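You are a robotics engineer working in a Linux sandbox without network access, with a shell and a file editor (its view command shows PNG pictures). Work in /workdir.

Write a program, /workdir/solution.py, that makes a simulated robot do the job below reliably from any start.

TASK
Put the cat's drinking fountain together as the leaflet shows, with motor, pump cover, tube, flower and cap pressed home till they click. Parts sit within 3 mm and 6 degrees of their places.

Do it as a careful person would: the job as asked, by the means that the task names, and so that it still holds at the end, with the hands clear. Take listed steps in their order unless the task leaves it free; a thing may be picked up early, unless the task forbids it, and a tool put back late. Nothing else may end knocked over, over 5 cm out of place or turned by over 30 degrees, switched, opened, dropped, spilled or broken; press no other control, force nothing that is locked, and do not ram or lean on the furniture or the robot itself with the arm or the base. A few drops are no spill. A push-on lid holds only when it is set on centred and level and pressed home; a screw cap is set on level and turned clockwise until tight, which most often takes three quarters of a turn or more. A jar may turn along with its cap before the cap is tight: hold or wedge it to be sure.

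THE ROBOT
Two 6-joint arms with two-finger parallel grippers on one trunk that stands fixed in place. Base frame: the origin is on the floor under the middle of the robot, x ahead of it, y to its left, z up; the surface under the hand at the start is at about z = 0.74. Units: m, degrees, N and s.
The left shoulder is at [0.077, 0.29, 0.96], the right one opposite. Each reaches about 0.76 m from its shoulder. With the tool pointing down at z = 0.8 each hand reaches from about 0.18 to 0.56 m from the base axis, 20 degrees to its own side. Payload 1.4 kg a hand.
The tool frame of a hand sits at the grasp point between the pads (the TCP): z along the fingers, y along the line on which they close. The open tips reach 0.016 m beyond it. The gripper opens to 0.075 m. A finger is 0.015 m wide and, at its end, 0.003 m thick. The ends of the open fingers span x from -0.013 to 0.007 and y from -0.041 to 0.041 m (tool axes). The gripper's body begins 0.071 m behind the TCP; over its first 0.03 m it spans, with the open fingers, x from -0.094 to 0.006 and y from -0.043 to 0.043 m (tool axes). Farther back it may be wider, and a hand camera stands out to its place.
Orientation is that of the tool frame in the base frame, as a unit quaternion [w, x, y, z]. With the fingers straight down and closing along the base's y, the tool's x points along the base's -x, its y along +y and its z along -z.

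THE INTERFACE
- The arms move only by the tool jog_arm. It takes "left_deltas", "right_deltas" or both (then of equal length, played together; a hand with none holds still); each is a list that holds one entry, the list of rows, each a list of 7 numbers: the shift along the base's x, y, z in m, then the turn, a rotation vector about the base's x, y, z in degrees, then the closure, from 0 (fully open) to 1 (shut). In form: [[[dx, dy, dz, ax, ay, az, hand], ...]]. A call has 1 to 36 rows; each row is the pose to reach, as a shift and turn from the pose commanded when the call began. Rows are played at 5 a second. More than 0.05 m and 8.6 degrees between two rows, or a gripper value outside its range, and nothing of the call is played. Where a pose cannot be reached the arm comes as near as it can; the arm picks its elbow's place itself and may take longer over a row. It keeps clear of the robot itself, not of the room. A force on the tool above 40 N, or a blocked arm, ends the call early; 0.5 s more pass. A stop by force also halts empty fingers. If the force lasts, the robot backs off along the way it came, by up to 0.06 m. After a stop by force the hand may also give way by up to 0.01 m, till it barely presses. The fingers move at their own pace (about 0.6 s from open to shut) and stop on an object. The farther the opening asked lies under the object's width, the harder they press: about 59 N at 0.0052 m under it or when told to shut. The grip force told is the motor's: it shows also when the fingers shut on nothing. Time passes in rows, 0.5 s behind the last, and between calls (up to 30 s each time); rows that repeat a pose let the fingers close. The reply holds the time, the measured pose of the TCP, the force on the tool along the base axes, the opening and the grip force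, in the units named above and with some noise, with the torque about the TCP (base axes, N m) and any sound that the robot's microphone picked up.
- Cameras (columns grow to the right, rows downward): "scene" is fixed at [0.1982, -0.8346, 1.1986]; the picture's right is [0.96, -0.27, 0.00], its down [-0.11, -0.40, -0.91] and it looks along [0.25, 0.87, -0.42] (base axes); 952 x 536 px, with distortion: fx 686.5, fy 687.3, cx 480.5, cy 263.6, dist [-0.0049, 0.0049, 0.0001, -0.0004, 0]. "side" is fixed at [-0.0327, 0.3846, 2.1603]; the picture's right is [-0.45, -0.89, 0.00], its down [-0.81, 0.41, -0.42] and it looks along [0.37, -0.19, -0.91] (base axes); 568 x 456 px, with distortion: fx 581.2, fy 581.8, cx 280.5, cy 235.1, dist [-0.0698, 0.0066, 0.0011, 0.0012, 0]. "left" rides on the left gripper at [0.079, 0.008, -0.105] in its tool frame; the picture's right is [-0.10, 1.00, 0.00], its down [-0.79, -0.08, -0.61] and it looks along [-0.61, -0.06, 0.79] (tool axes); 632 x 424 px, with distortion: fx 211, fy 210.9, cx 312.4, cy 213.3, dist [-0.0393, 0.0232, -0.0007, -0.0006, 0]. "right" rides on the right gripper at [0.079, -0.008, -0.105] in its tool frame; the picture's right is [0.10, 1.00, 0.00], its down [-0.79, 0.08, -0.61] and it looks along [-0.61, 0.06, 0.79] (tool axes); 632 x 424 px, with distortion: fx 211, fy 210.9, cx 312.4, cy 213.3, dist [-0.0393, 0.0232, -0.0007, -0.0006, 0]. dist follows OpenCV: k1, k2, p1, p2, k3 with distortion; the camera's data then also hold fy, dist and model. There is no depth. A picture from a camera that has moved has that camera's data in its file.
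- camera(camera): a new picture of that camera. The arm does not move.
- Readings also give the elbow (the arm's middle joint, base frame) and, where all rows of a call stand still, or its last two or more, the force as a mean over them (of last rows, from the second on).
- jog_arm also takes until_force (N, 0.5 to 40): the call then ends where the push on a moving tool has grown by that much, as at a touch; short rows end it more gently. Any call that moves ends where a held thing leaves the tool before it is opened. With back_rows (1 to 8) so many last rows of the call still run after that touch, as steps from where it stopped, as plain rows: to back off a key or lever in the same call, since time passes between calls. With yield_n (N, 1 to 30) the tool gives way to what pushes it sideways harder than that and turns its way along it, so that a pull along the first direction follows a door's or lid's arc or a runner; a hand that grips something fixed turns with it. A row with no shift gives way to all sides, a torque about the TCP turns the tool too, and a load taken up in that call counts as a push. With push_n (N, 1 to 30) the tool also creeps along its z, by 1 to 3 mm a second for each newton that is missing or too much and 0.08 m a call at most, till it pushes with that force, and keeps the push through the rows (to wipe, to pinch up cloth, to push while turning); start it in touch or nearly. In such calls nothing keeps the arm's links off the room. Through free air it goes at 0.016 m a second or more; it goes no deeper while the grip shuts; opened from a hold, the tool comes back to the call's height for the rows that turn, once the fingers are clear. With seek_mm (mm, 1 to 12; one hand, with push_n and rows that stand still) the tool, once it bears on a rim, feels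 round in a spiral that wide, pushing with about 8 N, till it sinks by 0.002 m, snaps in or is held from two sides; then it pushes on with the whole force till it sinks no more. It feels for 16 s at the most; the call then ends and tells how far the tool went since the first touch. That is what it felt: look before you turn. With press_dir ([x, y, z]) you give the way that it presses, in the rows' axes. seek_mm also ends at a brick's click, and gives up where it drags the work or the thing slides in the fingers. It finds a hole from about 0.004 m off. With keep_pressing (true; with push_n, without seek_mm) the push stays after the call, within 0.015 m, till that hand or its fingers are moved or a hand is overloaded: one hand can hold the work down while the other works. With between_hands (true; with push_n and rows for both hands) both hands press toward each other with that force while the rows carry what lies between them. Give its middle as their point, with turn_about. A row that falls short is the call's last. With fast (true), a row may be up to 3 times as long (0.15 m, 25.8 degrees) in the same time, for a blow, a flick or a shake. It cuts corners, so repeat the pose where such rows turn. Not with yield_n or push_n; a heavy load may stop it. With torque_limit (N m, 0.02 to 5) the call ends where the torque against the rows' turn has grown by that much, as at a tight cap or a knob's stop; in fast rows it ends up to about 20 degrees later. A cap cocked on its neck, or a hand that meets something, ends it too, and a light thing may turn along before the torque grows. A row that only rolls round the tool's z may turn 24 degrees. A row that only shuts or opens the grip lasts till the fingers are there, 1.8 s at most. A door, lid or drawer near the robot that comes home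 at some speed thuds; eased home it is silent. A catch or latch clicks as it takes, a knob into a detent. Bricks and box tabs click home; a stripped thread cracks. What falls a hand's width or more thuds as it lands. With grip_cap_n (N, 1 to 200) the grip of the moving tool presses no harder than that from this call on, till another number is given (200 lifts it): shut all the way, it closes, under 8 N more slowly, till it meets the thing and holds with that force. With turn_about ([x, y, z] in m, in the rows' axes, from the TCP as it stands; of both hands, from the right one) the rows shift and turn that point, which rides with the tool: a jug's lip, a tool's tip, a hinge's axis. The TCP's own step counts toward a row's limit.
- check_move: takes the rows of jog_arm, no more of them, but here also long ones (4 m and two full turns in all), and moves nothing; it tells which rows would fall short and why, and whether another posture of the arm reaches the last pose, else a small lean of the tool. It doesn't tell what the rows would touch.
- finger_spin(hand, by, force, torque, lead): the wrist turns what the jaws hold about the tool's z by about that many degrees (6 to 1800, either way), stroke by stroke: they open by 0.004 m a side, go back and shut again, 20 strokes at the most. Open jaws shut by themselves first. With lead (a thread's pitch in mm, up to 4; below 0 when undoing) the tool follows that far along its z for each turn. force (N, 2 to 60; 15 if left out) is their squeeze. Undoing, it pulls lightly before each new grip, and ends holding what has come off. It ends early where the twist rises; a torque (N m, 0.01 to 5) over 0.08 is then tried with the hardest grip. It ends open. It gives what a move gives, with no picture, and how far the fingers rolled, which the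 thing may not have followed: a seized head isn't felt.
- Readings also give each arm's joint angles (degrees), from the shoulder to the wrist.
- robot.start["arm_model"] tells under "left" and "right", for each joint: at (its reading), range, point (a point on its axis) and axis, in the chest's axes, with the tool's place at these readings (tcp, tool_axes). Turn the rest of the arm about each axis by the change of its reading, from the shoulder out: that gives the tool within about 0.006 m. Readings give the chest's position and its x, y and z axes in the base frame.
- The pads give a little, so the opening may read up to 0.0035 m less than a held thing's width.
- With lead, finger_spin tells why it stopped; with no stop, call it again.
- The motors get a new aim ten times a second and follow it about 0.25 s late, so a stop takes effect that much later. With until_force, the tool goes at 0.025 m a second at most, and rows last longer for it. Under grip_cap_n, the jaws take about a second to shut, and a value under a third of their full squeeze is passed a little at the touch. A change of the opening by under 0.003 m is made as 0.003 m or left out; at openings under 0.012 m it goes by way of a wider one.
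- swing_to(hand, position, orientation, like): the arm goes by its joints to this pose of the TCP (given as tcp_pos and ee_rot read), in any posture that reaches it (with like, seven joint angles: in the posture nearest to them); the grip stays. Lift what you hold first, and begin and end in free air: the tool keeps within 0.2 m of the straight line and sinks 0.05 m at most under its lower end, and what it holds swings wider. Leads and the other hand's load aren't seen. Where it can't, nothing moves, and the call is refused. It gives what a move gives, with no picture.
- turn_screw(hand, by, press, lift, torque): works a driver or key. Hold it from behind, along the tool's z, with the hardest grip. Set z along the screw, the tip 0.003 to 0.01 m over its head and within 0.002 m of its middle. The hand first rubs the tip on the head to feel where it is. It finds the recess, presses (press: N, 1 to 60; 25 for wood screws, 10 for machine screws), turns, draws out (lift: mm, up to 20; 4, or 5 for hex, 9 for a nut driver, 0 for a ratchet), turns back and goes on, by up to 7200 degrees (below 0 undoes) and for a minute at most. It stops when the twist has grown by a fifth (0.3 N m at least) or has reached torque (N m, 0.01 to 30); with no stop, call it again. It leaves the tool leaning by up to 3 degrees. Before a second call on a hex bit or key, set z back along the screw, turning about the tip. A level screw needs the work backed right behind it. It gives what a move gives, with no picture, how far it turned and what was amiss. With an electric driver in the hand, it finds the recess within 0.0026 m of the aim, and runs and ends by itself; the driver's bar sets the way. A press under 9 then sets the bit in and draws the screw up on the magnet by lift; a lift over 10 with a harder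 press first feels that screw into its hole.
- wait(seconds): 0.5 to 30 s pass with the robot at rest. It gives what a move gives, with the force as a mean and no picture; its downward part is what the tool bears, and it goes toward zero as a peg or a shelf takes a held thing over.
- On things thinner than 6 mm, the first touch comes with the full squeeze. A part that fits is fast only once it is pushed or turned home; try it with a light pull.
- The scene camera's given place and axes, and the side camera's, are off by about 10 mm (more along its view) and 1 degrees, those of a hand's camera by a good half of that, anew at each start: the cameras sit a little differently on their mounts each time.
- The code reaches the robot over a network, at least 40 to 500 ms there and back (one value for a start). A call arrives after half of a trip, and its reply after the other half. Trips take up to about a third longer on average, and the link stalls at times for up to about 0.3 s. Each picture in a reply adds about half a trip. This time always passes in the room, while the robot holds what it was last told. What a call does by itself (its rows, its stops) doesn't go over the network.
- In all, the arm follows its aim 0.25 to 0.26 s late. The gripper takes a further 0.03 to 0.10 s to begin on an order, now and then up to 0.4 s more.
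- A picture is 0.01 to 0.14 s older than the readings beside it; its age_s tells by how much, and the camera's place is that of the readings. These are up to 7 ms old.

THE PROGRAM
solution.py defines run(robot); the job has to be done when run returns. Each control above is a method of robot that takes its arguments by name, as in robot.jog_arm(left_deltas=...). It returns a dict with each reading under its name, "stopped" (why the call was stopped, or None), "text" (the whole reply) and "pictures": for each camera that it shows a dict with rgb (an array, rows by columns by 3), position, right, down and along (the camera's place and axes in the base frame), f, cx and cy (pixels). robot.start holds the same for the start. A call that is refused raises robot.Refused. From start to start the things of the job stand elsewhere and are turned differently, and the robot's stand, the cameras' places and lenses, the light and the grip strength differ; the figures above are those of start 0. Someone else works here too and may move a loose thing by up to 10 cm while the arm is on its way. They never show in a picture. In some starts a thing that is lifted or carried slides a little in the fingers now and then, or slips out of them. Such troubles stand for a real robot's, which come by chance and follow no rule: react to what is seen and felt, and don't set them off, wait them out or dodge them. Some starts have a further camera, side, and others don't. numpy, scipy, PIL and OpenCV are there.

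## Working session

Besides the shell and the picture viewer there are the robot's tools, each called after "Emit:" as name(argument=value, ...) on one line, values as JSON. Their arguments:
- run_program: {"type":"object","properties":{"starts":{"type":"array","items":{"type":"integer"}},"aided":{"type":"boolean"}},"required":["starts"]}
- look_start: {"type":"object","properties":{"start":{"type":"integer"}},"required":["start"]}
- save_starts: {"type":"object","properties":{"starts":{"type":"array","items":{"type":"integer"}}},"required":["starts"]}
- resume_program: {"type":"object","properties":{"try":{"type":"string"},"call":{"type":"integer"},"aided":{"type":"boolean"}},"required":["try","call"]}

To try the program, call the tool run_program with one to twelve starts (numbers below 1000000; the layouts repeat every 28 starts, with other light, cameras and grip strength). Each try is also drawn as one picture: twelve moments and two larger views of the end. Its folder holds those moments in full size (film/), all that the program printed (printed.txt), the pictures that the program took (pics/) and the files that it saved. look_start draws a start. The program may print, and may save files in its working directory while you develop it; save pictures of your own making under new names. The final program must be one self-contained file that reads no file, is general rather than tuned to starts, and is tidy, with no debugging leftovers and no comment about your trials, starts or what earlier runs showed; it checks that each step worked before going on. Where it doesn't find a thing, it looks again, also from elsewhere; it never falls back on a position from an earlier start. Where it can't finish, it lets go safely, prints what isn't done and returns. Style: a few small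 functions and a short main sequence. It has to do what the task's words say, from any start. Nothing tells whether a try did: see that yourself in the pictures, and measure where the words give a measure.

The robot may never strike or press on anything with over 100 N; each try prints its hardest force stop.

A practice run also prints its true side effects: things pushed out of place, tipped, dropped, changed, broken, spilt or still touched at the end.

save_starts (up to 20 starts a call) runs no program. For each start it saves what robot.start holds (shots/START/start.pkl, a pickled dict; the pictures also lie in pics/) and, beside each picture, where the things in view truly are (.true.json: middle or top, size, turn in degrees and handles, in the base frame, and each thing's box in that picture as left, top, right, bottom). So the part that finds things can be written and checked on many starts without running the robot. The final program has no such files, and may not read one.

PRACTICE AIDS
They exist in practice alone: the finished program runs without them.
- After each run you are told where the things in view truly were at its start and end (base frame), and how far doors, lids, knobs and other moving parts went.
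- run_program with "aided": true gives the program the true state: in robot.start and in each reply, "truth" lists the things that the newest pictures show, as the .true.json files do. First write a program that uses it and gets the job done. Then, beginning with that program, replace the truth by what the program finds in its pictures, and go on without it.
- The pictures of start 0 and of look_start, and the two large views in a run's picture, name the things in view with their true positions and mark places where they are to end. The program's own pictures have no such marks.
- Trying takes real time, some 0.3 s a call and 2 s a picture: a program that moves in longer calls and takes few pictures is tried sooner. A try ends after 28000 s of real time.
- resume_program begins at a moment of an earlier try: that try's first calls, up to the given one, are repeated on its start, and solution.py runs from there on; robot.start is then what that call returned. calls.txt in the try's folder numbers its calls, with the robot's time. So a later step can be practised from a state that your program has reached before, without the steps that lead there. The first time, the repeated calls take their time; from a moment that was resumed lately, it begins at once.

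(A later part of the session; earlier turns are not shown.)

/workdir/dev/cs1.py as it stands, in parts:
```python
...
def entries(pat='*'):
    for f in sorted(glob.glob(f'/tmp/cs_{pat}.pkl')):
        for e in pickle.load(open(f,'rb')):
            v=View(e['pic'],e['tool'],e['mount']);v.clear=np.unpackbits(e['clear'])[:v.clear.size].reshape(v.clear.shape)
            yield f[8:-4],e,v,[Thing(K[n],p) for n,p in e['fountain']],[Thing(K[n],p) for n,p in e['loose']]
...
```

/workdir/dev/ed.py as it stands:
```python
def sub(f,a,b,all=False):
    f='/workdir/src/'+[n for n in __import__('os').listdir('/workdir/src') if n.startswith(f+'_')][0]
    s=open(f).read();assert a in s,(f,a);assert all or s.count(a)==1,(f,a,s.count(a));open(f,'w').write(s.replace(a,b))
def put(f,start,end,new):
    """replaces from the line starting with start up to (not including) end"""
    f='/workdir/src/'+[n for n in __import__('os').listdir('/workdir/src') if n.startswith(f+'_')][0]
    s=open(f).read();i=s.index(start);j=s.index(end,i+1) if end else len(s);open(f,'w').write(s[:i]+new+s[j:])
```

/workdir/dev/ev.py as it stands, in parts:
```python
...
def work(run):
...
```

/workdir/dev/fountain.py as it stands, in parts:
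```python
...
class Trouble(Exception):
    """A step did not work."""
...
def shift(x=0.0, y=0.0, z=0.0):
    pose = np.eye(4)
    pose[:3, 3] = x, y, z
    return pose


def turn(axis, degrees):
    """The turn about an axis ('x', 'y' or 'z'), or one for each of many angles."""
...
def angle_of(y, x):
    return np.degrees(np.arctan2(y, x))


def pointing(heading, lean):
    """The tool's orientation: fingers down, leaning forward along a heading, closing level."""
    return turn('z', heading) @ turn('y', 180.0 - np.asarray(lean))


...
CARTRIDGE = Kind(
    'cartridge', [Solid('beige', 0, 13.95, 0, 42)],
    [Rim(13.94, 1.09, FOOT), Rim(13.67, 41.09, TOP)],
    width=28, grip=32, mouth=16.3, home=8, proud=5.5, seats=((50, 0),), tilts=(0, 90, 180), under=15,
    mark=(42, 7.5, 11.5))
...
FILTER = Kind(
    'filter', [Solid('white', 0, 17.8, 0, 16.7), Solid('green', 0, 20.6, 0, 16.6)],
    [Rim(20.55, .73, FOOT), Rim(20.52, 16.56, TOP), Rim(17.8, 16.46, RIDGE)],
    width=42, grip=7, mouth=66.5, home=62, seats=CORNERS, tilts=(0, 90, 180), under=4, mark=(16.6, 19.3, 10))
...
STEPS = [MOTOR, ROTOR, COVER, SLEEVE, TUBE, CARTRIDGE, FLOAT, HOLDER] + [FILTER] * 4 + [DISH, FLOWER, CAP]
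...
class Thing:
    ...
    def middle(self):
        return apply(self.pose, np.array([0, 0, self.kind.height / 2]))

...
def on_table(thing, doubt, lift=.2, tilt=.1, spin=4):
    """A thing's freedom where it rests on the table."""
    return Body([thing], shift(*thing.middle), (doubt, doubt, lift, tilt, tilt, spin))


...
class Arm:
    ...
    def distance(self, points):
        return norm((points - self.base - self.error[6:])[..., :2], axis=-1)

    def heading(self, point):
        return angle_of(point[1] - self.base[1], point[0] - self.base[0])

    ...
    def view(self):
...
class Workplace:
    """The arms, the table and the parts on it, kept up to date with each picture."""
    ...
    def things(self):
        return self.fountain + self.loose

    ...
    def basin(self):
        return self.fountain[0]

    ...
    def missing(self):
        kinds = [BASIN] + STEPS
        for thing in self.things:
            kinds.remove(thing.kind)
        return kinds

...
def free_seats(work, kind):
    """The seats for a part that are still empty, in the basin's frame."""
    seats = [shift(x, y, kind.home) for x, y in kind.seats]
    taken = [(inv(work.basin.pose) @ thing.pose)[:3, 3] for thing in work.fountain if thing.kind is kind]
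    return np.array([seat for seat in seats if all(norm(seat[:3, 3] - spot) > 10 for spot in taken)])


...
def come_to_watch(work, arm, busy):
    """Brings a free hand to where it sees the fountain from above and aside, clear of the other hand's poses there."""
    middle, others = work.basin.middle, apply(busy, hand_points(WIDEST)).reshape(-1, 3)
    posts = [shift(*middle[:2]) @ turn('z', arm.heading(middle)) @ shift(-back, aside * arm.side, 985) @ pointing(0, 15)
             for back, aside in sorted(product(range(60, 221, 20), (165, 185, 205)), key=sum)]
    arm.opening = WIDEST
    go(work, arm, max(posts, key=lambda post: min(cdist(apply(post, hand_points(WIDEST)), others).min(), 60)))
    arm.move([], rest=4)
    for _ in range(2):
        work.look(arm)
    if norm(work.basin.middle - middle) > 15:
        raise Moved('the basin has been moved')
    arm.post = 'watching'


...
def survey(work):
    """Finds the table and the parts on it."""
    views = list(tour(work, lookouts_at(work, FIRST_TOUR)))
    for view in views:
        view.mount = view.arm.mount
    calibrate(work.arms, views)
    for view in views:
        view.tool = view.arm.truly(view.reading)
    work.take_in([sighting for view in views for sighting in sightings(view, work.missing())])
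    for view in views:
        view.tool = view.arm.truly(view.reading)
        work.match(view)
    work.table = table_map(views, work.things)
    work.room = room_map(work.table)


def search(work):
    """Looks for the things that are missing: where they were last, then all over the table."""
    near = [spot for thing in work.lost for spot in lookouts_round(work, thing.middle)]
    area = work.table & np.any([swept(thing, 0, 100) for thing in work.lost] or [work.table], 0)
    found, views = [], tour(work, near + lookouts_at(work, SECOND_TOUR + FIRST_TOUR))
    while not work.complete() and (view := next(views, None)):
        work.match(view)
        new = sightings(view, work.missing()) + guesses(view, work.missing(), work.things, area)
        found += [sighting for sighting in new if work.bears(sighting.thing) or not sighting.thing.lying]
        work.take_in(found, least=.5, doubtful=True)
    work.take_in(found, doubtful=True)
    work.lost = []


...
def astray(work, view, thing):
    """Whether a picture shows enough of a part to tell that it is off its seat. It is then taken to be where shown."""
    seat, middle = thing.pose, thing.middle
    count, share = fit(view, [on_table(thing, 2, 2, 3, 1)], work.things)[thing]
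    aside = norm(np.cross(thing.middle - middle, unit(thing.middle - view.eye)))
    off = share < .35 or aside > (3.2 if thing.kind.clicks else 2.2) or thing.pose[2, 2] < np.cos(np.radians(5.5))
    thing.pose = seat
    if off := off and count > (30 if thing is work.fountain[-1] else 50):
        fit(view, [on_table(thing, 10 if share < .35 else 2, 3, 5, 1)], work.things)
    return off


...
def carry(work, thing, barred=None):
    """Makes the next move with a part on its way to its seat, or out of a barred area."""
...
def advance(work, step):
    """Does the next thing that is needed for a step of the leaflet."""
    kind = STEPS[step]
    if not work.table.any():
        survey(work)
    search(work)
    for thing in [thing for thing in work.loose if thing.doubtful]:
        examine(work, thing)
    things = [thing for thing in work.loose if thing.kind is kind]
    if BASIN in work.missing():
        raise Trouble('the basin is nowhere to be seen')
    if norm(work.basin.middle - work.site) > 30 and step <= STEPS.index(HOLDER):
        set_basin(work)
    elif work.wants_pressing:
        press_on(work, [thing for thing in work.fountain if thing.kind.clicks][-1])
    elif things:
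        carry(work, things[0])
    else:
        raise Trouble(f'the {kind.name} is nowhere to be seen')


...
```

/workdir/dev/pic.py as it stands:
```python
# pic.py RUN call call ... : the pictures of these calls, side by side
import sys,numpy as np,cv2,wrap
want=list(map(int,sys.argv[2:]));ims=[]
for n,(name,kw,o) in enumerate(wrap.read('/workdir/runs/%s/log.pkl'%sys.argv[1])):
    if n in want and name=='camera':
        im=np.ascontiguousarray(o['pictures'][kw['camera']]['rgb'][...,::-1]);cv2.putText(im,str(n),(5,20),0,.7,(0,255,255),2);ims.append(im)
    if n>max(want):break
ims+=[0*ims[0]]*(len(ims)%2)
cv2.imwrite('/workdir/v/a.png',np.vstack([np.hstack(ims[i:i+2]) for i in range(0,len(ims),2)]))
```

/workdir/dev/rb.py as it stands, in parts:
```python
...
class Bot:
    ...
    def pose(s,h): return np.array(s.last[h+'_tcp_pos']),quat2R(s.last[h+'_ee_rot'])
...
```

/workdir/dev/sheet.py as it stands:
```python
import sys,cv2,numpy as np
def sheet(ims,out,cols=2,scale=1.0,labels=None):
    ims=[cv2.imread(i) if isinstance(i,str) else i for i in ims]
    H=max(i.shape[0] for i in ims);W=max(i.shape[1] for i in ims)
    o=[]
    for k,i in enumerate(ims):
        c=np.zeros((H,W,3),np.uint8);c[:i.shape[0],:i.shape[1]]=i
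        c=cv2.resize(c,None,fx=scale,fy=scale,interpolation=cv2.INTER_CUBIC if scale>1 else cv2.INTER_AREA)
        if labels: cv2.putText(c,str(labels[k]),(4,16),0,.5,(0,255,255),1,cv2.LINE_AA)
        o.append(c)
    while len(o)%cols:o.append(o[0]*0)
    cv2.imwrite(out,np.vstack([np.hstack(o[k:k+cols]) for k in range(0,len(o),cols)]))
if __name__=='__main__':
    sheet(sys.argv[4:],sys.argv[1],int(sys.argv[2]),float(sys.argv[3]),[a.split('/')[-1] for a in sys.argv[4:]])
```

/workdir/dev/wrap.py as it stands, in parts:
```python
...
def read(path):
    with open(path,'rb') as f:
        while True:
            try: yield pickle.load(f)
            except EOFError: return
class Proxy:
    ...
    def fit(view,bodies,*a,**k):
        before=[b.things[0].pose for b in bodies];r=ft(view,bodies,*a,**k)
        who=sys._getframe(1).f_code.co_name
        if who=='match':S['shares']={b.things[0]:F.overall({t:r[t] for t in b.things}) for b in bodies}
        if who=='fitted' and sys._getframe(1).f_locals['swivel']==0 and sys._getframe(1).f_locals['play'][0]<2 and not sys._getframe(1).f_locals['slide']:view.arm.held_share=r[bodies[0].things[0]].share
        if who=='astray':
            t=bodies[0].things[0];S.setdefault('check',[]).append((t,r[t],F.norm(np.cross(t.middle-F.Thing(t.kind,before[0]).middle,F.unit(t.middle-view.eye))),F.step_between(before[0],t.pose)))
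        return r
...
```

```bash
cd /workdir/dev; cat > /tmp/s.py <<'E'
import re,glob,collections,numpy as np
D=collections.defaultdict(list)
for f in sorted(glob.glob('/workdir/runs/0[34]*/trace.txt')):
    for l in open(f):
        m=re.search(r'(seated|ASTRAY) (.*?) off .*check (\d+)/([\d.]+) ([\d.]+) \[(.*?)\]',l)
        if m:
            st=np.array(m[6].split(),float);D[m[2]].append((int(m[3]),float(m[4]),float(m[5]),np.hypot(*st[3:5]),m[1]=='ASTRAY'))
for k,v in D.items():
    v=np.array(v);ok=v[v[:,4]==0]
    print('%-14s n %4d astray %d  count med %d  share min/1%%/med %.2f %.2f %.2f  aside 90/99/max %.1f %.1f %.1f  tilt 90/99/max %.1f %.1f %.1f'%(k,len(v),v[:,4].sum(),np.median(ok[:,0]),ok[:,1].min(),*np.quantile(ok[:,1],[.01,.5]),*np.quantile(ok[:,2],[.9,.99,1]),*np.quantile(ok[:,3],[.9,.99,1])))
E
python /tmp/s.py
```

```text
motor          n   28 astray 0  count med 114  share min/1%/med 0.60 0.61 0.75  aside 90/99/max 0.6 1.0 1.1  tilt 90/99/max 1.0 2.1 2.2
rotor          n   77 astray 0  count med 90  share min/1%/med 0.57 0.62 0.93  aside 90/99/max 0.7 0.8 0.8  tilt 90/99/max 1.2 1.5 1.7
pump cover     n   28 astray 0  count med 118  share min/1%/med 0.71 0.71 0.83  aside 90/99/max 0.7 0.9 0.9  tilt 90/99/max 1.2 1.7 1.8
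sleeve         n   77 astray 2  count med 143  share min/1%/med 0.55 0.57 0.79  aside 90/99/max 0.8 1.2 1.4  tilt 90/99/max 1.3 1.8 1.8
tube           n   99 astray 0  count med 167  share min/1%/med 0.78 0.81 0.94  aside 90/99/max 0.9 1.8 1.8  tilt 90/99/max 1.1 1.3 1.4
cartridge      n   72 astray 0  count med 23  share min/1%/med 0.00 0.00 0.97  aside 90/99/max 0.9 1.5 1.9  tilt 90/99/max 0.8 1.1 1.3
float          n   72 astray 0  count med 4  share min/1%/med 0.00 0.00 0.56  aside 90/99/max 0.9 1.6 1.6  tilt 90/99/max 0.4 1.0 1.2
filter holder  n   72 astray 0  count med 1062  share min/1%/med 0.76 0.76 0.90  aside 90/99/max 0.1 0.1 0.1  tilt 90/99/max 0.2 0.2 0.2
filter         n  563 astray 2  count med 109  share min/1%/med 0.00 0.44 0.87  aside 90/99/max 1.0 2.0 6.9  tilt 90/99/max 2.1 4.4 5.0
dish           n   72 astray 0  count med 477  share min/1%/med 0.60 0.64 0.76  aside 90/99/max 0.3 0.9 1.5  tilt 90/99/max 0.6 1.1 1.2
flower         n   96 astray 0  count med 65  share min/1%/med 0.78 0.80 0.92  aside 90/99/max 1.2 1.5 1.7  tilt 90/99/max 1.1 1.3 1.7
cap            n  117 astray 2  count med 40  share min/1%/med 0.68 0.72 0.90  aside 90/99/max 1.2 1.7 2.1  tilt 90/99/max 2.1 2.7 3.4
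```

```bash
cd /workdir/dev; cat cs1.py; cat > se1.py <<'E'
# share of a part fitted at its seat: filled against empty
from cs1 import *
import collections
D=collections.defaultdict(lambda:([],[]))
for run,e,v,Ft,L in entries():
    def test(kind,pose,scene):
        t=Thing(kind,pose);return fit(v,[on_table(t,1,2,1,1)],scene+[t])[t]
    w=types.SimpleNamespace(fountain=Ft,basin=Ft[0])
    if len(Ft)>1:D[Ft[-1].kind.name][0].append(test(Ft[-1].kind,Ft[-1].pose,Ft[:-1]))
    k=STEPS[len(Ft)-1]
    for s in free_seats(w,k):D[k.name][1].append(test(k,Ft[0].pose@s,Ft))
for k,(p,n) in D.items():
    p,n=(np.array([s for c,s in x if c>=20] or [np.nan]) for x in(p,n))
    print('%-14s filled %3d %.2f %.2f %.2f   empty %3d %.2f %.2f'%(k,len(p),*np.quantile(p,[0,.1,.5]),len(n),*np.quantile(n,[.5,1])))
E
timeout 500 env PYTHONPATH=.:$PYTHONPATH python se1.py
```

```text
from lab import *
np.set_printoptions(precision=1,suppress=True,linewidth=200)
K={k.name:k for k in [BASIN]+STEPS}
def entries(pat='*'):
    for f in sorted(glob.glob(f'/tmp/cs_{pat}.pkl')):
        for e in pickle.load(open(f,'rb')):
            v=View(e['pic'],e['tool'],e['mount']);v.clear=np.unpackbits(e['clear'])[:v.clear.size].reshape(v.clear.shape)
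            yield f[8:-4],e,v,[Thing(K[n],p) for n,p in e['fountain']],[Thing(K[n],p) for n,p in e['loose']]
if __name__=='__main__':
  rows=[]
  for run,e,v,Ft,L in entries():
    if Ft[-1].kind is not FILTER:continue
    for t in Ft:
        if t.kind is not FILTER:continue
        s=Thing(t.kind,t.pose);m=fit(v,[on_table(t,2,2,3,1)],Ft+L)[t]
        aside=norm(np.cross(t.middle-s.middle,unit(t.middle-v.eye)));tilt=np.degrees(np.arccos(min(1,t.pose[2,2])))
        u=min([u for u in e['truth'] if 'carbon' in u['name']],key=lambda u:norm(1000*np.array(u['centre'])-s.middle))
        rows.append((e['who']=='check_seat',t is Ft[-1],m.count,m.share,aside,tilt))
        if m.count>30 and(m.share<.5 or aside>1.6 or tilt>4) or u['tilt']>2 or u['centre'][2]>.8115:print(run,e['n'],e['who'][:5],t is Ft[-1],'%d/%.2f aside %.1f tilt %.1f dist %.0f'%(*m,aside,tilt,norm(t.middle-v.eye)),(t.middle-s.middle),'true',u['centre'][2],u['tilt'])
        t.pose=s.pose
  R=np.array(rows);print(len(R),(R[:,2]>30).sum())
motor          filled  16 0.61 0.65 0.75   empty   1 nan nan
rotor          filled  16 0.61 0.70 0.90   empty  16 0.11 0.15
pump cover     filled  15 0.72 0.73 0.80   empty  16 0.19 0.26
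sleeve         filled  15 0.56 0.62 0.78   empty  15 0.27 0.30
tube           filled  30 0.79 0.87 0.92   empty  15 0.15 0.21
cartridge      filled  10 0.88 0.89 0.95   empty  30 0.31 0.57
float          filled  12 0.75 0.78 0.89   empty   1 0.15 0.15
filter holder  filled  15 0.76 0.87 0.90   empty  47 0.31 0.59
filter         filled  87 0.55 0.64 0.84   empty 138 0.29 0.56
dish           filled  14 0.66 0.69 0.76   empty  42 0.30 0.58
flower         filled   1 nan nan nan   empty  14 0.27 0.42
```

```bash
cd /workdir/dev; ./q 046_start193 425 520 150 | grep -v "sink \|unload\|steer" | head -70
```

```text
#426 @r [-0.4 0.2 -0.5 0.1 0.2 0.1] h0.33 e[-0.5 1. -8.9] f19.1/10 t0.8/1 basi 291/87
#429 @r [0.2 -0.2 -0.2 0.1 0.1 -0.] h0.35 e[-0.2 0.7 -9.] f20.2/11 t0.7/1 basi 292/87
#429 SINK right 8 13
#436 @r [0.3 -0.3 0.5 0. -0.2 -0.] h0.00 e[-0.7 0.7 -8.6] f15.8/8 t0.6/0 basi 289/84
#437 r enter [467. -103. 804.] L[1.7 -0.9 1.3] F -0.9 w 26.2 e[-1. 0.6 -9.] f17.2/9 t0.5/0
#442 @r [0.5 -0.6 -0.1 0.1 0.1 -0.] h0.33 e[0.1 0.8 -8.9] f19.0/11 t0.6/0 basi 292/85
#444 @r [-0.1 -0.2 -0.6 0. 0.2 0.] h0.33 e[0.2 0.5 -9.2] f17.3/9 t0.5/1 basi 292/88
#450 @r [-0.1 -0.1 0.3 -0.1 0.1 0.] h0.34 e[-0.7 0.2 -9.1] f18.2/10 t0.6/0 basi 290/82
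#450 SINK right 8 13
#456 r relax [466.4 -102.4 802.7] L[1.1 1.2 0.] F 1.8 w 26.2 e[-0.1 1. -9.] f16.1/8 t0.9/1
#457 @r [-0. 0.3 0.3 0.1 0. 0.] h0.16 e[-0.1 0.6 -9.4] f16.5/8 t1.0/1 basi 288/89
#458 r enter [466.6 -102. 805.1] L[0.8 1.1 1.9] F -1.6 w 26.2 e[-0.4 0.5 -9.6] f18.6/9 t1.1/1
#461 @r [0.1 -0.2 -0.1 -0.1 -0.1 -0.] h0.43 e[-0.2 1. -9.] f19.1/11 t0.7/0 basi 296/85
#461 SINK right 8 13
#467 @r [0.2 -0. 0.1 0.1 0. 0.] h0.24 e[-0.4 1.1 -9.5] f16.5/8 t0.8/0 basi 284/88
#468 r enter [465.3 -101.1 805.] L[0. 0.5 1.9] F -1.0 w 26.2 e[-0. -0. -9.6] f18.6/10 t0.7/0
#473 r relax [465.7 -102.1 804.5] L[0.1 2.7 1.5] F -0.5 w 26.2 e[-0.4 0.6 -10.2] f18.2/9 t1.4/0
#473 SINK right 8 13
#479 @r [-0.2 0.1 0.1 0.1 0. 0.] h0.07 e[-0. 0.3 -9.2] f16.2/8 t1.7/0 basi 285/88
#480 r enter [465.2 -101.7 803.5] L[0.4 2.4 2.5] F -1.0 w 26.2 e[0.4 -0.1 -9.9] f16.9/8 t1.9/0
#484 @r [-0.5 1.2 -0.7 0. -0.1 0.] h0.12 e[-0.1 0.5 -8.8] f18.9/11 t0.9/1 basi 291/82
#490 @r [-0.4 1. 0.2 0.2 0.1 0.1] h0.04 e[0.2 1.1 -9.8] f19.9/11 t1.1/0 basi 295/82
#495 r relax [466.6 -102. 805.] L[0. -3. 0.1] F -0.4 w 26.2 e[0.1 -0.6 -9.8] f18.8/10 t0.9/2
#495 SINK right 8 13
#500 @r [0.1 -0.4 0.4 0.1 -0.1 -0.] h0.28 e[-0.3 1.1 -9.5] f17.6/9 t1.1/0 basi 289/83
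#501 r enter [467. -103. 806.7] L[-0.3 -2.5 0.2] F -1.0 w 26.2 e[-0.6 0.9 -9.7] f20.8/11 t1.1/1
#505 @r [0.3 -0.4 -0.5 -0. 0.2 -0.] h0.33 e[-0.1 1.2 -9.2] f20.3/12 t0.8/1 basi 287/86
#507 @r [0.2 -0.3 -0.3 -0.2 -0.1 -0.] h0.41 e[-0.9 0.5 -9.2] f20.3/12 t0.9/1 basi 298/80
#510 @r [0.4 -0.4 0.3 -0. 0. -0.1] h0.42 e[-0. 0.8 -9.2] f21.3/13 t0.8/1 basi 299/83
#510 SINK right 8 13
#517 @r [-0.1 0.1 0.3 0. 0.1 0.] h0.16 e[-0.6 1. -8.9] f15.9/8 t0.9/0 basi 287/84
#518 r enter [465.6 -101.2 803.5] L[-0.2 0.7 2.] F -0.8 w 26.2 e[-0.4 0.4 -9.7] f16.7/8 t0.9/0
#518 TROUBLE Trouble the cartridge does not go into its seat
#518 LET_GO right
#519 r let_go [465.7 -101.1 803.6] L[-0.3 0.6 1.9] F -0.8 w 26.2 e[-0.5 0.3 -9.8] f16.8/8 t0.9/0
#520 r travel [368.2 -470.3 843.9] L[0.1 0.6 0.1] F 0.0 w 26.2 e[-1.8 4.9 -8.8] f56.8/48 t0.4/2
```

```bash
cd /workdir/dev; grep -n "PICK.*cartridge" ../runs/046_start193/trace.txt | cut -c1-150; ./q 046_start193 355 412 150 | grep -v "steer" | head -60
```

```text
33:#26 PICK  right cartridge[ 397.5 -125.1  761. ] [-1.7 -1.  48.8]
447:#369 PICK  right cartridge[ 428.3 -527.1  761. ] [-2.5 -1.4 49. ]
640:#541 PICK  right cartridge[ 372.5 -469.9  761. ] [-2.5  1.4 49. ]
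#355 r set_fingers [460.6 -50.8 819.7] L[1. -0.4 0.6] F -0.1 w 22.8 
#355 PRESS right
#356 r press [460.8 -50.8 817.9] L[0.8 -0.4 -0.1] F 0.8 w 22.8 
#357 r press [460.6 -51. 815.8] L[1. -0.2 -0.5] F 1.1 w 22.8 
#358 r press [460.2 -51.2 814.3] L[1.4 -0. -1.5] F 5.0 w 22.8 
#359 r press [460.3 -51.4 813.8] L[1.3 0.3 -3.5] F 6.5 w 22.8 
#360 r press [460.2 -51.2 812.8] L[1.4 0.2 -5.] F 10.4 w 22.8 
#361 r press [460.4 -51.5 812.4] L[1.1 0.6 -7.1] F 11.0 w 22.8 
#362 r press [460.1 -51.6 811.8] L[1.6 0.7 -9.] F 13.7 w 22.8 
#363 r press [459.8 -51.3 811.1] L[1.9 0.5 -10.8] F 17.4 w 22.8 heard: snap
#364 r unload [460.3 -51.2 812.8] L[1.4 0.2 -4.6] F 6.4 w 22.8 
#365 r unload [460.4 -51.2 813.2] L[1.2 -0. -1.5] F 2.1 w 22.8 
#366 r press_on [460.3 -51.7 817.5] L[1.3 0.5 2.2] F -1.4 w 22.8 
#367 r set_fingers [461.2 -50.6 819.9] L[0.4 -0.6 -0.2] F 0.2 w 30.8 
#368 r press_on [461. -51.1 904.7] L[0.6 -0. 0.8] F -0.9 w 30.8 
#368 CHECK_SEAT right
#369 @r [-0.1 1. -0.3 -0. 0.1 -0.] basi 763/81
#369 SEARCH 
#369 NEXT_MOVE cartridge[428.3 -527.1 761.] None
#369 plan right lean 15 r 430 joints [-31. 43. 90. 34. 88. 1.] to [50. 0. 8.] True
#369 PICK right cartridge[428.3 -527.1 761.] [-2.5 -1.4 49.]
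#370 r travel [425.5 -526.3 819.5] L[1. 0.5 0.4] F 0.1 w 30.8 
#371 r set_fingers [425.6 -525.8 819.3] L[-0.1 -0.5 0.2] F -0.2 w 43.8 
#372 @r [1.1 1.6 1.3 0.4 -0.5 -0.1] 
#374 @r [0.6 0.8 0.2 0.3 -0.4 -0.] 
#376 @r [0.1 0.5 -0.3 0.2 -0.3 0.] 
#377 r set_fingers [425. -525.5 788.5] L[-0.2 -1.1 0.2] F -0.1 w 26.8 
#378 r pick [424.5 -525.5 806.9] L[0.3 -1.1 1.7] F -1.2 w 26.2 e[-2.3 2.4 -7.4] f18.1/10 t0.1/1
#379 @r [-0.1 -0.1 -0.4 0.1 -0.2 0.] h0.62 e[-1.8 2.3 -8.5] f19.2/10 t1.3/1 
#379 INSERT right [50. 0. 8.]
#379 ENTER right [50. -0. 8.]
#380 r travel [465.4 -103.3 882.3] L[-0.1 -1.4 -0.6] F -0.6 w 26.2 e[-0.8 -4.5 -7.3] f95.0/87 t0.4/1
#381 @r [1.3 -2.9 0.2 -0.5 -0.1 0.1] h0.65 e[-1.4 -0.2 -7.7] f95.4/87 t0.4/1 basi 459/84
#383 @r [-0.1 -0. -0.1 -0.4 -0.1 0.1] h0.68 e[-0.9 -0.4 -7.8] f81.5/73 t1.0/1 basi 452/82
#385 @r [-0.2 -0.2 0.8 -0.6 0. 0.] h0.43 e[-0.1 0.7 -9.4] f21.0/12 t0.4/0 basi 299/86
#388 @r [-0. 0.2 -0.5 -0.3 0. 0.] h0.34 e[-0.3 0.2 -9.] f19.6/11 t0.3/0 basi 295/83
#388 SINK right 8 13
#389 r sink [466.5 -101.1 802.8] L[1. 0.7 -1.5] F 4.4 w 26.2 e[-0.4 0.3 -8.2] f15.8/8 t0.3/0
#390 r sink [466.3 -101.7 801.9] L[0.7 0.6 -4.1] F 9.4 w 26.2 e[-0.2 0.8 -7.3] f14.9/8 t0.3/0
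#391 r sink [466.4 -102.3 801.3] L[0.1 0.5 -7.] F 14.0 w 26.2 e[-0.4 1.4 -6.7] f14.3/8 t0.2/0
#392 r unload [466.7 -101.2 802.3] L[0.3 0.1 -1.6] F 2.4 w 26.2 e[-0.6 0.3 -7.7] f15.3/8 t0.3/0
#393 r unload [466.9 -101.3 802.6] L[0.6 0.9 -0.6] F 0.1 w 26.2 e[-0.8 0.6 -8.] f15.6/8 t0.4/0
#394 @r [-0.2 -0. 1. -0. 0.2 0.] h0.04 e[-0.5 0.6 -9.2] f16.7/8 t0.5/0 basi 294/84
#395 r enter [467. -100.9 806.5] L[0.2 0.4 0.5] F -0.3 w 26.2 e[-0.8 0. -10.1] f19.6/10 t0.5/0
#400 @r [0.4 -0.7 -0.8 -0.3 0.1 -0.] h0.34 e[-0.8 1.1 -8.6] f19.0/11 t0.4/0 basi 290/85
#405 r relax [465.3 -102.9 806.9] L[0.3 3. 1.6] F -0.9 w 26.2 e[-0.5 2. -9.7] f20.1/11 t1.0/1
#405 SINK right 8 13
#406 r sink [465.1 -102.4 803.4] L[0.5 2.5 -0.9] F 4.2 w 26.2 e[-0.4 1.5 -9.2] f16.6/8 t1.1/1
#407 r sink [464.7 -103.1 802.3] L[-0.2 2.1 -3.4] F 10.3 w 26.2 e[-0.1 2.1 -8.1] f15.6/8 t1.4/1
#408 r sink [465.3 -103.4 801.8] L[-2.3 0.8 -6.5] F 11.6 w 26.2 e[-0.4 2.4 -7.5] f15.0/8 t1.3/1
#409 r sink [465.1 -103.3 800.9] L[-1.8 0.5 -9.2] F 16.0 w 26.2 e[-0.2 3.3 -6.7] f14.2/8 t1.3/1
#410 r unload [465.4 -102.3 802.3] L[-0.6 1.3 -3.2] F 6.0 w 26.2 e[-0.5 2.2 -8.1] f15.6/8 t1.5/1
#411 r unload [465.3 -101.7 803.1] L[0.3 1.8 -0.6] F 0.3 w 26.2 e[-0.4 1.5 -8.9] f16.4/8 t1.6/0
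#412 @r [-0.2 0.2 0.4 -0. 0. 0.] h0.21 e[-0.4 1.1 -9.3] f16.7/8 t1.6/0 basi 290/84
```

```bash
cd /workdir/dev; grep -n "PICK.*\(holder\|dish\)\|plan" ../runs/046_start195/trace.txt | grep -A1 -B1 "holder\|dish" | cut -c1-150; ./q 046_start195 405 480 150 | grep -v "steer\|^#[0-9]* @[lr]" | head -60
```

```text
515:#423  plan left lean 20 r 536 joints [-21.  60.  62.  37.  81. -27.] to [ 0.  0. 59.] True
516:#423 PICK  left filter holder[567.4 482.9 753.6] [ 0.   3.8 27.1]
702:#593  plan left lean 10 r 488 joints [-29.  58.  67.  43.  86. -29.] to [ 0.  0. 59.] True
703:#593 PICK  left filter holder[486.6 539.8 753.3] [-1.7  1.  26.8]
711:#596  plan left lean 15 r 525 joints [-25.  61.  59.  40.  91.   4.] to [ 0.  0. 59.] True
712:#596 PICK  left filter holder[539.2 520.3 754.4] [-2.8  0.  27. ]
770:#645  plan left lean 15 r 298 joints [  9.  20. 135.   6.  93.   8.] to [-38.  38.  62.] True
--
978:#802  plan right lean 15 r 511 joints [14. 61. 58. 47. 97. 23.] to [484. -52. 740.] False
979:#802 PICK  right dish[ 559.5 -181.1  757.2] [-2.8  0.7 38. ]
1009:#826  plan left lean 20 r 547 joints [41. 62. 56. 38. 94. 10.] to [ 0.   0.  72.7] True
1010:#826 PICK  left dish[483.6 -52.3 757.5] [ 0.   3.8 38.1]
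1149:#950  plan left lean 10 r 486 joints [-29.  56.  66.  44.  91.   1.] to [ 0.   0.  72.7] True
1150:#950 PICK  left dish[487.6 535.9 757.5] [-1.9  0.  37.8]
1228:#1017  plan left lean 30 r 587 joints [56. 65. 53. 28. 89. -2.] to [  0.    0.  117.6] True
#414 SINK left 33 6
#415 l sink [497.6 148.8 809.] L[0.5 0.5 -1.8] F 0.7 w 25.0 e[-0.8 0.9 -1.] f46.5/46 t0.4/1
#416 l sink [497.5 148.8 801.9] L[0.6 0.6 -1.6] F 0.9 w 25.0 e[-0.6 1. -0.9] f39.4/38 t0.4/1
#417 l sink [497.8 149.2 798.3] L[0.3 0.1 -1.4] F 2.1 w 25.0 e[0.1 0.5 -0.3] f35.8/35 t0.4/1
#418 l sink [497.7 149.2 797.8] L[0.4 0.2 -3.4] F 6.5 w 25.0 e[0.1 0.6 -0.8] f35.3/35 t0.3/1
#419 l unload [497.4 148.6 798.7] L[0.7 0.8 -0.7] F 0.1 w 25.0 e[0.5 1.1 -0.7] f36.2/35 t0.4/1
#420 RELEASE left 36
#421 l set_fingers [497.9 148.6 798.8] L[0.4 0.9 -0.6] F 1.4 w 36.0 e[-0.1 0.1 -29.] f36.5/8 t0.4/0
#422 l release [497.4 149.2 818.9] L[0.9 0.3 1.3] F -0.6 w 36.0 
#422 CHECK_SEAT left
#423 seated float off [0.2 0. -0.4] ([0.748, 0.766], 0, 86.0) 89.0 check 6/1.00 1.1 [0.4 0.8 0.6 -0. 0. -0.] due 0
#423 SEARCH 
#423 NEXT_MOVE filter holder[567.4 482.9 753.6] None
#423 plan left lean 20 r 536 joints [-21. 60. 62. 37. 81. -27.] to [0. 0. 59.] True
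#423 PICK left filter holder[567.4 482.9 753.6] [0. 3.8 27.1]
#425 l travel [563.5 482.1 813.7] L[1.1 1.7 -0.2] F 0.3 w 36.0 
#426 l set_fingers [563.8 482.9 813.7] L[-0.3 -0.8 0.] F 0.0 w 44.0 
#433 l set_fingers [564. 484.5 767.1] L[-1.4 -1.5 0.6] F 0.6 w 27.4 
#434 l pick [561.5 483.8 784.] L[1. -0.8 3.8] F -2.3 w 27.2 e[-1.6 4.5 -2.] f17.2/15 t0.4/1
#435 INSERT left [0. 0. 59.]
#435 ENTER left [-0. -0. 59.]
#435 COME_TO_WATCH right [494.4 206.2 825.4]
#436 l travel [306. 415.1 973.] L[-0.4 -1.9 0.6] F -1.8 w 27.2 e[-5.4 6.6 1.1] f206.8/182 t19.4/19
#438 r travel [465.5 -60.9 874.7] L[-0.9 -0.8 -1.5] F 0.4 w 75.0 
#439 r come_to_watch [465.4 -61. 874.6] L[0.1 0.1 0.1] F 0.3 w 75.0 
#442 l travel [493.1 199.4 916.4] L[3.2 0.9 0.3] F -1.9 w 27.2 e[-3.1 2.5 2.5] f149.7/151 t1.0/1
#444 watch e[-0.4 2.7 1.2] f151.0/151 t1.1/1
#447 watch e[-1.6 2.7 0.9] f143.3/144 t0.4/0
#454 watch e[-0.6 4.7 0.4] f133.8/134 t0.6/0
#460 watch e[-1.2 3.8 1.] f133.2/133 t0.6/0
#460 SINK left 56 6
#461 l sink [494.6 201.1 895.3] L[-2. -0.6 -3.2] F 7.0 w 27.2 e[-0.7 3.9 1.7] f128.5/130 t0.7/0
#462 l sink [493.6 200.3 894.6] L[-9.9 1.8 -7.9] F 9.3 w 27.2 e[0.3 4.8 2.4] f127.8/129 t0.7/0
#463 l unload [494.5 200.6 895.4] L[-4.8 0.5 -3.1] F 2.7 w 27.2 e[-0.6 4.5 1.6] f128.7/129 t0.6/0
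#464 l unload [495.2 200.8 895.9] L[-2.7 -0.2 -1.3] F 0.7 w 27.2 e[-1.2 4.3 1.1] f129.2/129 t0.7/1
#466 watch e[-1.1 4.4 1.1] f129.1/129 t0.7/1
#467 l enter [495.5 200.9 899.2] L[-3. -0.4 -0.6] F -1.9 w 27.2 e[-0.4 4.2 0.8] f132.5/132 t0.8/1
#473 watch e[-0.6 4.2 0.4] f131.9/132 t0.3/0
#473 SINK left 56 6
#474 l sink [494.8 203.3 895.4] L[-1.1 -0.6 -3.3] F 7.0 w 27.2 e[-0.6 4.6 1.6] f128.7/130 t0.2/0
#475 l sink [493.9 203.1 894.4] L[-8.2 0.7 -7.5] F 8.2 w 27.2 e[0.3 4.9 2.7] f127.7/129 t0.6/0
#476 l unload [494.7 203.5 895.6] L[-3.6 -0.4 -3.6] F 2.2 w 27.2 e[-0.5 4.5 1.5] f128.9/130 t0.6/0
#477 l unload [495.4 203.2 895.8] L[-1.8 -0.5 -2.] F -0.5 w 27.2 e[-0.2 4.7 1.2] f129.1/130 t0.4/0
#479 watch e[0.2 5.1 1.2] f129.1/130 t0.4/0
#480 l enter [495. 203. 897.6] L[-1.4 -0.3 0.3] F -2.3 w 27.2 e[-0.4 5.3 0.5] f130.8/131 t0.5/0
```

```bash
cd /workdir/dev; ./q 046_start195 440 460 150 | grep "@\|watch"; ./q 046_start195 835 935 150 | grep "watch\|@" | head -24; python pic.py 046_start195 453 454 >/dev/null
```

```text
#440 @r [0.6 2.2 0.8 -0.1 -0.1 0.] basi 132/80 filt 139/69
#441 @r [-0.1 0.5 -0.2 -0.1 -0.1 0.] basi 123/91
#444 @r [0. -0. -0. -0. -0. -0.] basi 130/89
#444 watch e[-0.4 2.7 1.2] f151.0/151 t1.1/1
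#447 @r [-0. -0. -0. -0. 0. -0.] basi 128/88
#447 watch e[-1.6 2.7 0.9] f143.3/144 t0.4/0
#454 @r [-0. -0. -0. -0. 0. 0.] basi 131/84
#454 watch e[-0.6 4.7 0.4] f133.8/134 t0.6/0
#460 @r [-0. -0. -0. 0. 0. 0.] basi 136/87
#460 watch e[-1.2 3.8 1.] f133.2/133 t0.6/0
#835 @l [0.3 -0.2 -0. -0.1 -0.2 -0.] basi 2/100
#838 @l [-0.1 0.2 -0.6 0.1 -0. -0.] h0.84 e[1.4 0.5 -0.] f16.6/16 t0.8/0 basi 15/93
#843 r come_to_watch [466.6 -63.8 873.4] L[0. 0. 0.] F 0.0 w 74.8 
#844 @r [1.1 0.3 0.7 0.1 0. -0.1] basi 261/83
#845 @r [0.2 0.1 0.2 0. 0.1 -0.] basi 266/83
#848 @r [0. 0. -0. -0. 0. -0.] basi 278/72
#848 watch e[-1.3 -5.2 1.7] f149.9/151 t0.6/1
#852 @r [0. -0. -0. -0. 0. -0.] basi 259/64
#852 watch e[-1.8 -3.8 3.] f125.6/127 t0.3/0
#856 @r [-0. -0. -0. -0. 0. 0.] basi 265/60
#856 watch e[-1.6 -4.5 2.] f120.7/122 t0.2/1
#862 @r [0. -0. -0. -0. 0. -0.] basi 256/57
#862 watch e[-1.7 -3.4 1.1] f114.6/114 t0.2/1
#866 @r [0. -0. -0. -0. 0. -0.] basi 279/57
#866 watch e[-2.6 -4.5 -0.1] f116.7/116 t0.3/0
#869 @r [0. 0. -0. -0. -0. -0.] basi 293/52
#869 watch e[-2.6 -5.8 0.1] f117.6/117 t0.2/0
#880 @r [0. -0. -0. -0. 0. -0.] basi 122/70
#880 watch e[-1.7 -3.4 0.1] f77.6/78 t0.4/0
#888 @r [0. -0. -0. -0. 0. -0.] basi 128/68
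#888 watch e[-2.1 -2.4 1.5] f77.2/78 t0.4/0
#895 @r [-0. -0. -0. -0. -0. 0.] basi 130/74
#895 watch e[-2.1 -3.1 0.9] f77.8/78 t0.5/0
#904 @r [0. 0. -0. 0. -0. -0.] basi 128/78
```

View /workdir/v/a.png

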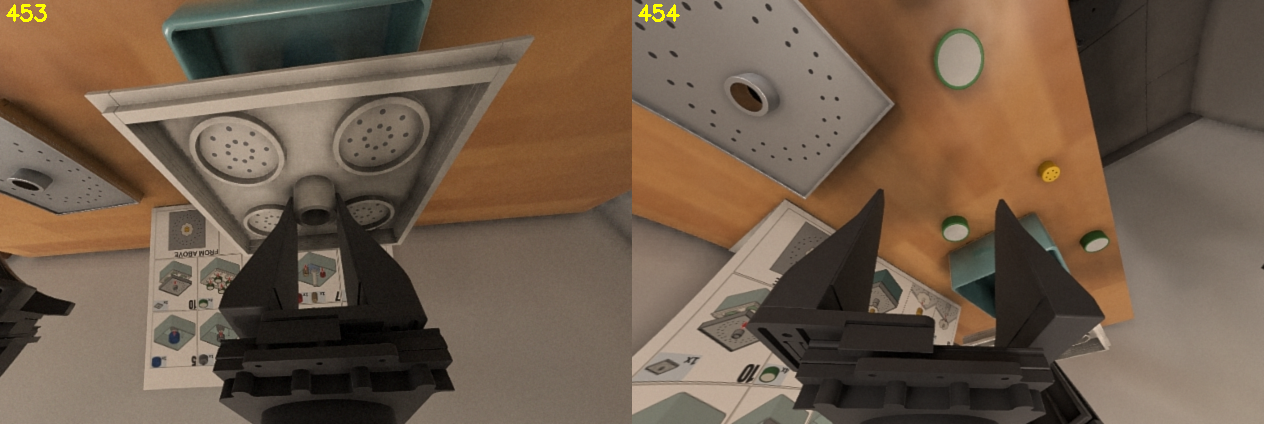

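```bash
cd /workdir/dev; cat > /tmp/s.py <<'E'
import re,glob,numpy as np
np.set_printoptions(precision=1,suppress=True,linewidth=200)
R=[]
for f in sorted(glob.glob('/workdir/runs/04*/trace.txt')):
    L=open(f).read().split('\n')
    for i,l in enumerate(L):
        m=re.search(r'COME_TO_WATCH\s+(\w+) \[(.*?)\]',l)
        if not m:continue
        b=np.array(m[2].split(),float);p=c=None;E=[];sinks=0
        for k in L[i+1:i+400]:
            if 'come_to_watch' in k and p is None:p=np.array(re.search(r'\[(.*?)\]',k)[1].split(),float)
            if p is not None and c is None and (q:=re.search(r'look.*basi (\d+)',k)):c=int(q[1])
            if (q:=re.search(r' watch relerr \[(.*?)\]',k)):E.append(np.array(q[1].split(),float))
            sinks+='SINK' in k
            if 'RELEASE' in k or 'TROUBLE' in k:break
        if E and p is not None:
            base=np.array([60,300 if m[1]=='left' else -300])
            R.append((np.hypot(*(b[:2]-base)),p[2],c or 0,np.median(np.hypot(*np.array(E)[:,:2].T)),sinks,np.hypot(*(p[:2]-base)),m[1]=='left'))
R=np.array(R)
for a,b in((0,480),(480,520),(520,550),(550,580),(580,610),(610,640),(640,999)):
    r=R[(R[:,0]>=a)&(R[:,0]<b)]
    if len(r):print(a,b,len(r),'z min/med',r[:,1].min(),np.median(r[:,1]),'count',np.quantile(r[:,2],[0,.5]),'err med/max',np.quantile(r[:,3],[.5,1]),'sinks mean/max %.1f %d'%(r[:,4].mean(),r[:,4].max()),'post r',np.median(r[:,5]).round(),'left',r[:,6].sum())
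E
python /tmp/s.py
```

```text
0 480 27 z min/med 984.2 986.1 count [669. 738.] err med/max [1.9 3.1] sinks mean/max 1.3 3 post r 440.0 left 11.0
480 520 30 z min/med 983.6 985.7 count [ 604.  1520.5] err med/max [1.3 8.2] sinks mean/max 1.4 8 post r 467.0 left 19.0
520 550 21 z min/med 983.3 985.5 count [660. 857.] err med/max [1.8 2.8] sinks mean/max 1.4 3 post r 470.0 left 10.0
550 580 8 z min/med 983.7 985.75 count [678. 804.] err med/max [1.8 3. ] sinks mean/max 1.5 3 post r 472.0 left 3.0
580 610 1 z min/med 984.8 984.8 count [1335. 1335.] err med/max [2.8 2.8] sinks mean/max 1.0 1 post r 475.0 left 1.0
640 999 6 z min/med 872.8 874.35 count [111.  186.5] err med/max [3.  4.3] sinks mean/max 4.0 8 post r 470.0 left 0.0
```

```bash
cd /workdir/dev; ./q 046_start197 164 182 150 | head -34; echo; ./q 046_start197 856 874 150 | head -30
```

```text
#164 r unload [471.6 -88.2 777.9] L[-1. -2.1 -1.1] F -1.6 w 38.1 e[-0.3 0.1 0.8] f6.9/8 t0.3/0
#164 RELEASE right 50
#165 r set_fingers [471.7 -87.9 777.4] L[-1.1 -2.4 -0.6] F -0.2 w 50.0 e[-0.5 -0.3 1.3] f6.4/8 t0.4/0
#166 r release [470.9 -88.5 805.] L[-0.3 -1.8 1.8] F -0.8 w 50.0 
#166 CHECK_SEAT right
#167 @r [-0.1 -1.5 0.1 0.2 0.1 0.2] basi 460/76 roto 115/61
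#167 SEARCH 
#167 NEXT_MOVE rotor[464.6 196.9 754.5] None
#167 plan left lean 25 r 413 joints [14. 34. 112. 10. 89. 0.] to [0. 0. 20.5] True
#167 PICK left rotor[464.6 196.9 754.5] [-4. 2.3 37.]
#168 r travel [305.3 -413.1 971.8] L[-0.9 -2.8 0.] F 0.2 w 50.0 
#169 l travel [459.5 197.8 811.] L[0.7 0.4 1.] F 0.7 w 71.8 
#170 l set_fingers [459.9 198.2 810.8] L[-0.4 -0.4 0.3] F 0.1 w 40.3 
#171 @l [-0.4 2.5 -0.4 -0. -0.2 -0.] basi 215/73 hold 697/60
#172 l steer [460.4 198.4 803.1] L[-0.4 -0.9 -0.7] F 0.9 w 40.3 
#173 @l [0.7 0.8 0.2 -0.1 -0.2 0.2] basi 205/70 hold 682/56
#174 l steer [460.7 197.4 777.4] L[-0.3 -0.8 -1.] F 0.7 w 40.3 
#175 @l [0.3 0. 0.7 -0. -0.3 0.2] basi 185/68 roto 109/62 hold 618/50
#176 l set_fingers [461.5 197.3 778.1] L[-0.8 -0.6 -1.] F 0.2 w 21.8 
#177 l pick [461.3 197.3 797.5] L[-0.6 -0.7 -0.4] F -1.3 w 21.8 e[-4.3 -6.3 -1.3] f19.5/19 t0.1/0
#178 @l [-0.5 -0. -0.8 -0.1 -0.2 -0.] h0.54 e[-3. -6. -0.6] f18.8/19 t0.6/0 basi 202/82 hold 535/55
#178 INSERT left [0. 0. 20.5]
#178 TROUBLE Trouble the rotor lies badly in the fingers
#178 LET_GO left
#179 l let_go [460.7 197.3 796.7] L[-0.5 -0.7 -0.4] F -0.9 w 21.8 e[-2.9 -6. -0.6] f18.8/19 t0.6/0
#180 l travel [424.2 534.3 833.8] L[-1. -1.5 -1.3] F 0.0 w 21.8 e[-3. -12.1 -1.7] f55.9/55 t0.3/1
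#181 @l [-0.2 -2.6 -0.1 -0.3 -0.1 -0.2] h0.54 e[-2.7 -9.5 -1.5] f55.7/55 t0.2/1 
#182 l steer [423.5 533.3 798.7] L[0.1 0.1 -0.7] F 0.5 w 21.8 e[-2.3 -11. -1.5] f20.7/20 t0.1/1
#182 SINK left -5 4

#856 r press_on [468.2 -88. 898.6] L[-0.5 -1. 0.1] F -0.9 w 17.4 
#857 r set_fingers [468.2 -88. 898.6] L[-0.5 -1. 0.1] F 0.2 w 25.2 
#858 r press_on [468.8 -87.9 921.3] L[-1.1 -1.2 -1.] F -0.7 w 25.2 
#858 CHECK_SEAT right
#859 @r [0.2 0.2 -0.3 -0.3 0.2 -0.] basi 524/85
#859 SEARCH 
#859 NEXT_MOVE cap[456.9 -225.9 747.7] None
#859 plan right lean 15 r 401 joints [11. 39. 104. 21. 90. -1.] to [0. 0. 136.] True
#859 PICK right cap[456.9 -225.9 747.7] [-2.8 -0.7 21.5]
#860 r travel [452. -227.1 871.9] L[1. -0.7 -1.5] F 0.0 w 25.2 
#861 r set_fingers [452. -227.2 871.9] L[0. 0.1 0.] F -0.2 w 38.5 
#862 @r [-0.8 -0.5 2. -0.4 -0.4 0.] basi 690/81
#863 r steer [455.4 -225.7 787.] L[-0.5 0.1 -0.6] F 0.5 w 38.5 
#864 @r [0.4 -1.2 0. -0.1 -0.2 -0.] basi 424/79
#865 r steer [458.3 -226.1 763.] L[-4.2 0.9 -2.2] F 5.9 w 38.1 
#866 r steer [458.2 -224.9 762.3] L[-7.7 0.4 -3.2] F 7.0 w 38.1 
#867 r steer [457.3 -225.4 762.7] L[-10.4 0.5 -4.5] F 6.5 w 38.1 
#868 r relax [459.8 -227.1 762.3] L[-2.5 1.7 -4.] F 9.7 w 37.7 
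#868 TROUBLE Blocked the right hand met something
#868 SEARCH 
#868 NEXT_MOVE cap[457.4 -224.6 747.7] None
#868 plan right lean 5 r 404 joints [8. 46. 92. 39. 95. 56.] to [0. 0. 136.] True
#868 PICK right cap[457.4 -224.6 747.7] [-0.7 0.7 21.]
#869 r travel [454.8 -221.5 865.6] L[-0.5 -0.8 1.] F 0.2 w 38.5 
#870 r set_fingers [454.8 -221.5 865.6] L[0. 0. 0.] F -0.1 w 38.5 
#871 @r [0.3 1.5 -2. 0.3 0.1 -0.] basi 329/68
#872 r steer [457.1 -224.3 787.8] L[-1.3 -0.4 -1.9] F 0.9 w 38.5 
#873 @r [-0. 0.1 0.4 0.6 -0.3 -0.] basi 211/74
#874 r steer [455.9 -225.1 760.9] L[-1.3 0.3 -2.] F 0.9 w 38.5 
```

```bash
cd /workdir/dev; cat > /tmp/e.py <<'E'
from ed import *
sub('j','''    off = share < .35 or aside > (3.2 if thing.kind.clicks else 2.2) or thing.pose[2, 2] < np.cos(np.radians(5.5))
''','''    play = 2.2 if thing.kind in (CARTRIDGE, FILTER) else 3.2
    off = share < .35 or aside > play or thing.pose[2, 2] < np.cos(np.radians(5.5))
''')
sub('j','''    posts = [shift(*middle[:2]) @ turn('z', arm.heading(middle)) @ shift(-back, aside * arm.side, 985) @ pointing(0, 15)
             for back, aside in sorted(product(range(60, 221, 20), (165, 185, 205)), key=sum)]
''','''    far = max(arm.distance(middle) - 560, 0)
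    frame = shift(*middle[:2]) @ turn('z', arm.heading(middle)) @ shift(-far, 0, 985)
    posts = [frame @ shift(-back, aside * arm.side) @ pointing(0, 15 + far / 6)
             for back, aside in sorted(product(range(60, 221, 20), (165, 185, 205)), key=sum)]
''')
sub('j','''def search(work):''','''def find_seated(work, view):
    """Takes the next part for fitted, if it was lost at its seat and the picture shows it there."""
    for thing in [thing for thing in work.lost if thing.kind in STEPS[len(work.fountain) - 1:][:1]]:
        for spot in (work.basin.pose @ free_seats(work, thing.kind))[:, :3, 3]:
            seated = Thing(thing.kind, shift(*spot) @ turn('z', angle_of(thing.pose[1, 0], thing.pose[0, 0])))
            count, share = fit(view, [on_table(seated, 1, 2, 1, 1)], work.things + [seated])[seated]
            if thing.kind in work.missing() and norm((thing.middle - spot)[:2]) < 20 and count > 20 and share > .55:
                work.fountain.append(seated)


def search(work):''')
sub('j','''        work.match(view)
        new = sightings''','''        work.match(view)
        find_seated(work, view)
        new = sightings''')
sub('k','''    elif things:
        carry(work, things[0])
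    else:
        raise Trouble(f'the {kind.name} is nowhere to be seen')
''','''    elif len(work.fountain) <= step + 1:
        if not things:
            raise Trouble(f'the {kind.name} is nowhere to be seen')
        carry(work, things[0])
''')
E
PYTHONPATH=. python /tmp/e.py; python -c "import lab"; python lint.py
cat > se2.py <<'E'
# find_seated on the search views of a logged run (with the run's own code)
import sys,io,contextlib
from lab import *
import wrap
run,a,upto=sys.argv[1],int(sys.argv[2]),int(sys.argv[3])
G=types.ModuleType('old');sys.modules['old']=G;exec(compile(open('/workdir/runs/%s/used.txt'%run).read(),'old','exec'),G.__dict__)
P=wrap.Proxy(None,'/workdir/runs/%s/log.pkl'%run,upto,None);mt=G.Workplace.match;out=sys.stdout
def match(w,view):
    mt(w,view)
    if P.n>=a:
        r=[]
        for k in G.STEPS[len(w.fountain)-1:][:2]:
            t=G.Thing(k,w.basin.pose@G.free_seats(w,k)[0]);r.append('%s %d/%.2f'%(k.name,*G.fit(view,[G.on_table(t,1,2,1,1)],w.things+[t])[t]))
        print(P.n,view.arm.hand,r,[(t.kind.name,t.middle) for t in w.lost],file=out)
G.Workplace.match=match
try:
    with contextlib.redirect_stdout(io.StringIO()):G.run(P)
except wrap.End as e:print(e)
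E
timeout 500 env PYTHONPATH=.:$PYTHONPATH python se2.py 046_start191 240 275 | cut -c1-170
```

```text
unused ['_', '__init__', 'run']
undefined []
long function rim_points 30
long function fit 46
long function next_move 33
local edges {'eye'}
2135 lines; [0, 0, 0, 0]
240 right ['sleeve 85/0.72', 'tube 117/0.15'] []
242 right ['sleeve 90/0.77', 'tube 131/0.08'] []
245 right ['sleeve 160/0.78', 'tube 144/0.05'] [('sleeve', array([441. , -48.9, 772.1]))]
247 right ['sleeve 163/0.83', 'tube 167/0.05'] [('sleeve', array([441. , -48.9, 772.1]))]
249 right ['sleeve 161/0.85', 'tube 167/0.09'] [('sleeve', array([441. , -48.9, 772.1]))]
253 left ['sleeve 0/0.00', 'tube 0/0.00'] [('sleeve', array([441. , -48.9, 772.1]))]
255 left ['sleeve 61/0.89', 'tube 0/0.00'] [('sleeve', array([441. , -48.9, 772.1]))]
257 left ['sleeve 163/0.77', 'tube 166/0.06'] [('sleeve', array([441. , -48.9, 772.1]))]
259 left ['sleeve 149/0.82', 'tube 115/0.09'] [('sleeve', array([441. , -48.9, 772.1]))]
261 left ['sleeve 0/0.00', 'tube 0/0.00'] [('sleeve', array([441. , -48.9, 772.1]))]
263 left ['sleeve 89/1.00', 'tube 9/0.11'] [('sleeve', array([441. , -48.9, 772.1]))]
265 left ['sleeve 145/0.74', 'tube 4/0.00'] [('sleeve', array([441. , -48.9, 772.1]))]
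267 left ['sleeve 0/0.00', 'tube 0/0.00'] [('sleeve', array([441. , -48.9, 772.1]))]
269 left ['sleeve 123/0.97', 'tube 111/0.12'] [('sleeve', array([441. , -48.9, 772.1]))]
271 left ['sleeve 150/0.79', 'tube 115/0.20'] [('sleeve', array([441. , -48.9, 772.1]))]
273 left ['sleeve 159/0.75', 'tube 167/0.07'] [('sleeve', array([441. , -48.9, 772.1]))]
275 left ['sleeve 0/0.00', 'tube 0/0.00'] [('sleeve', array([441. , -48.9, 772.1]))]
upto
```

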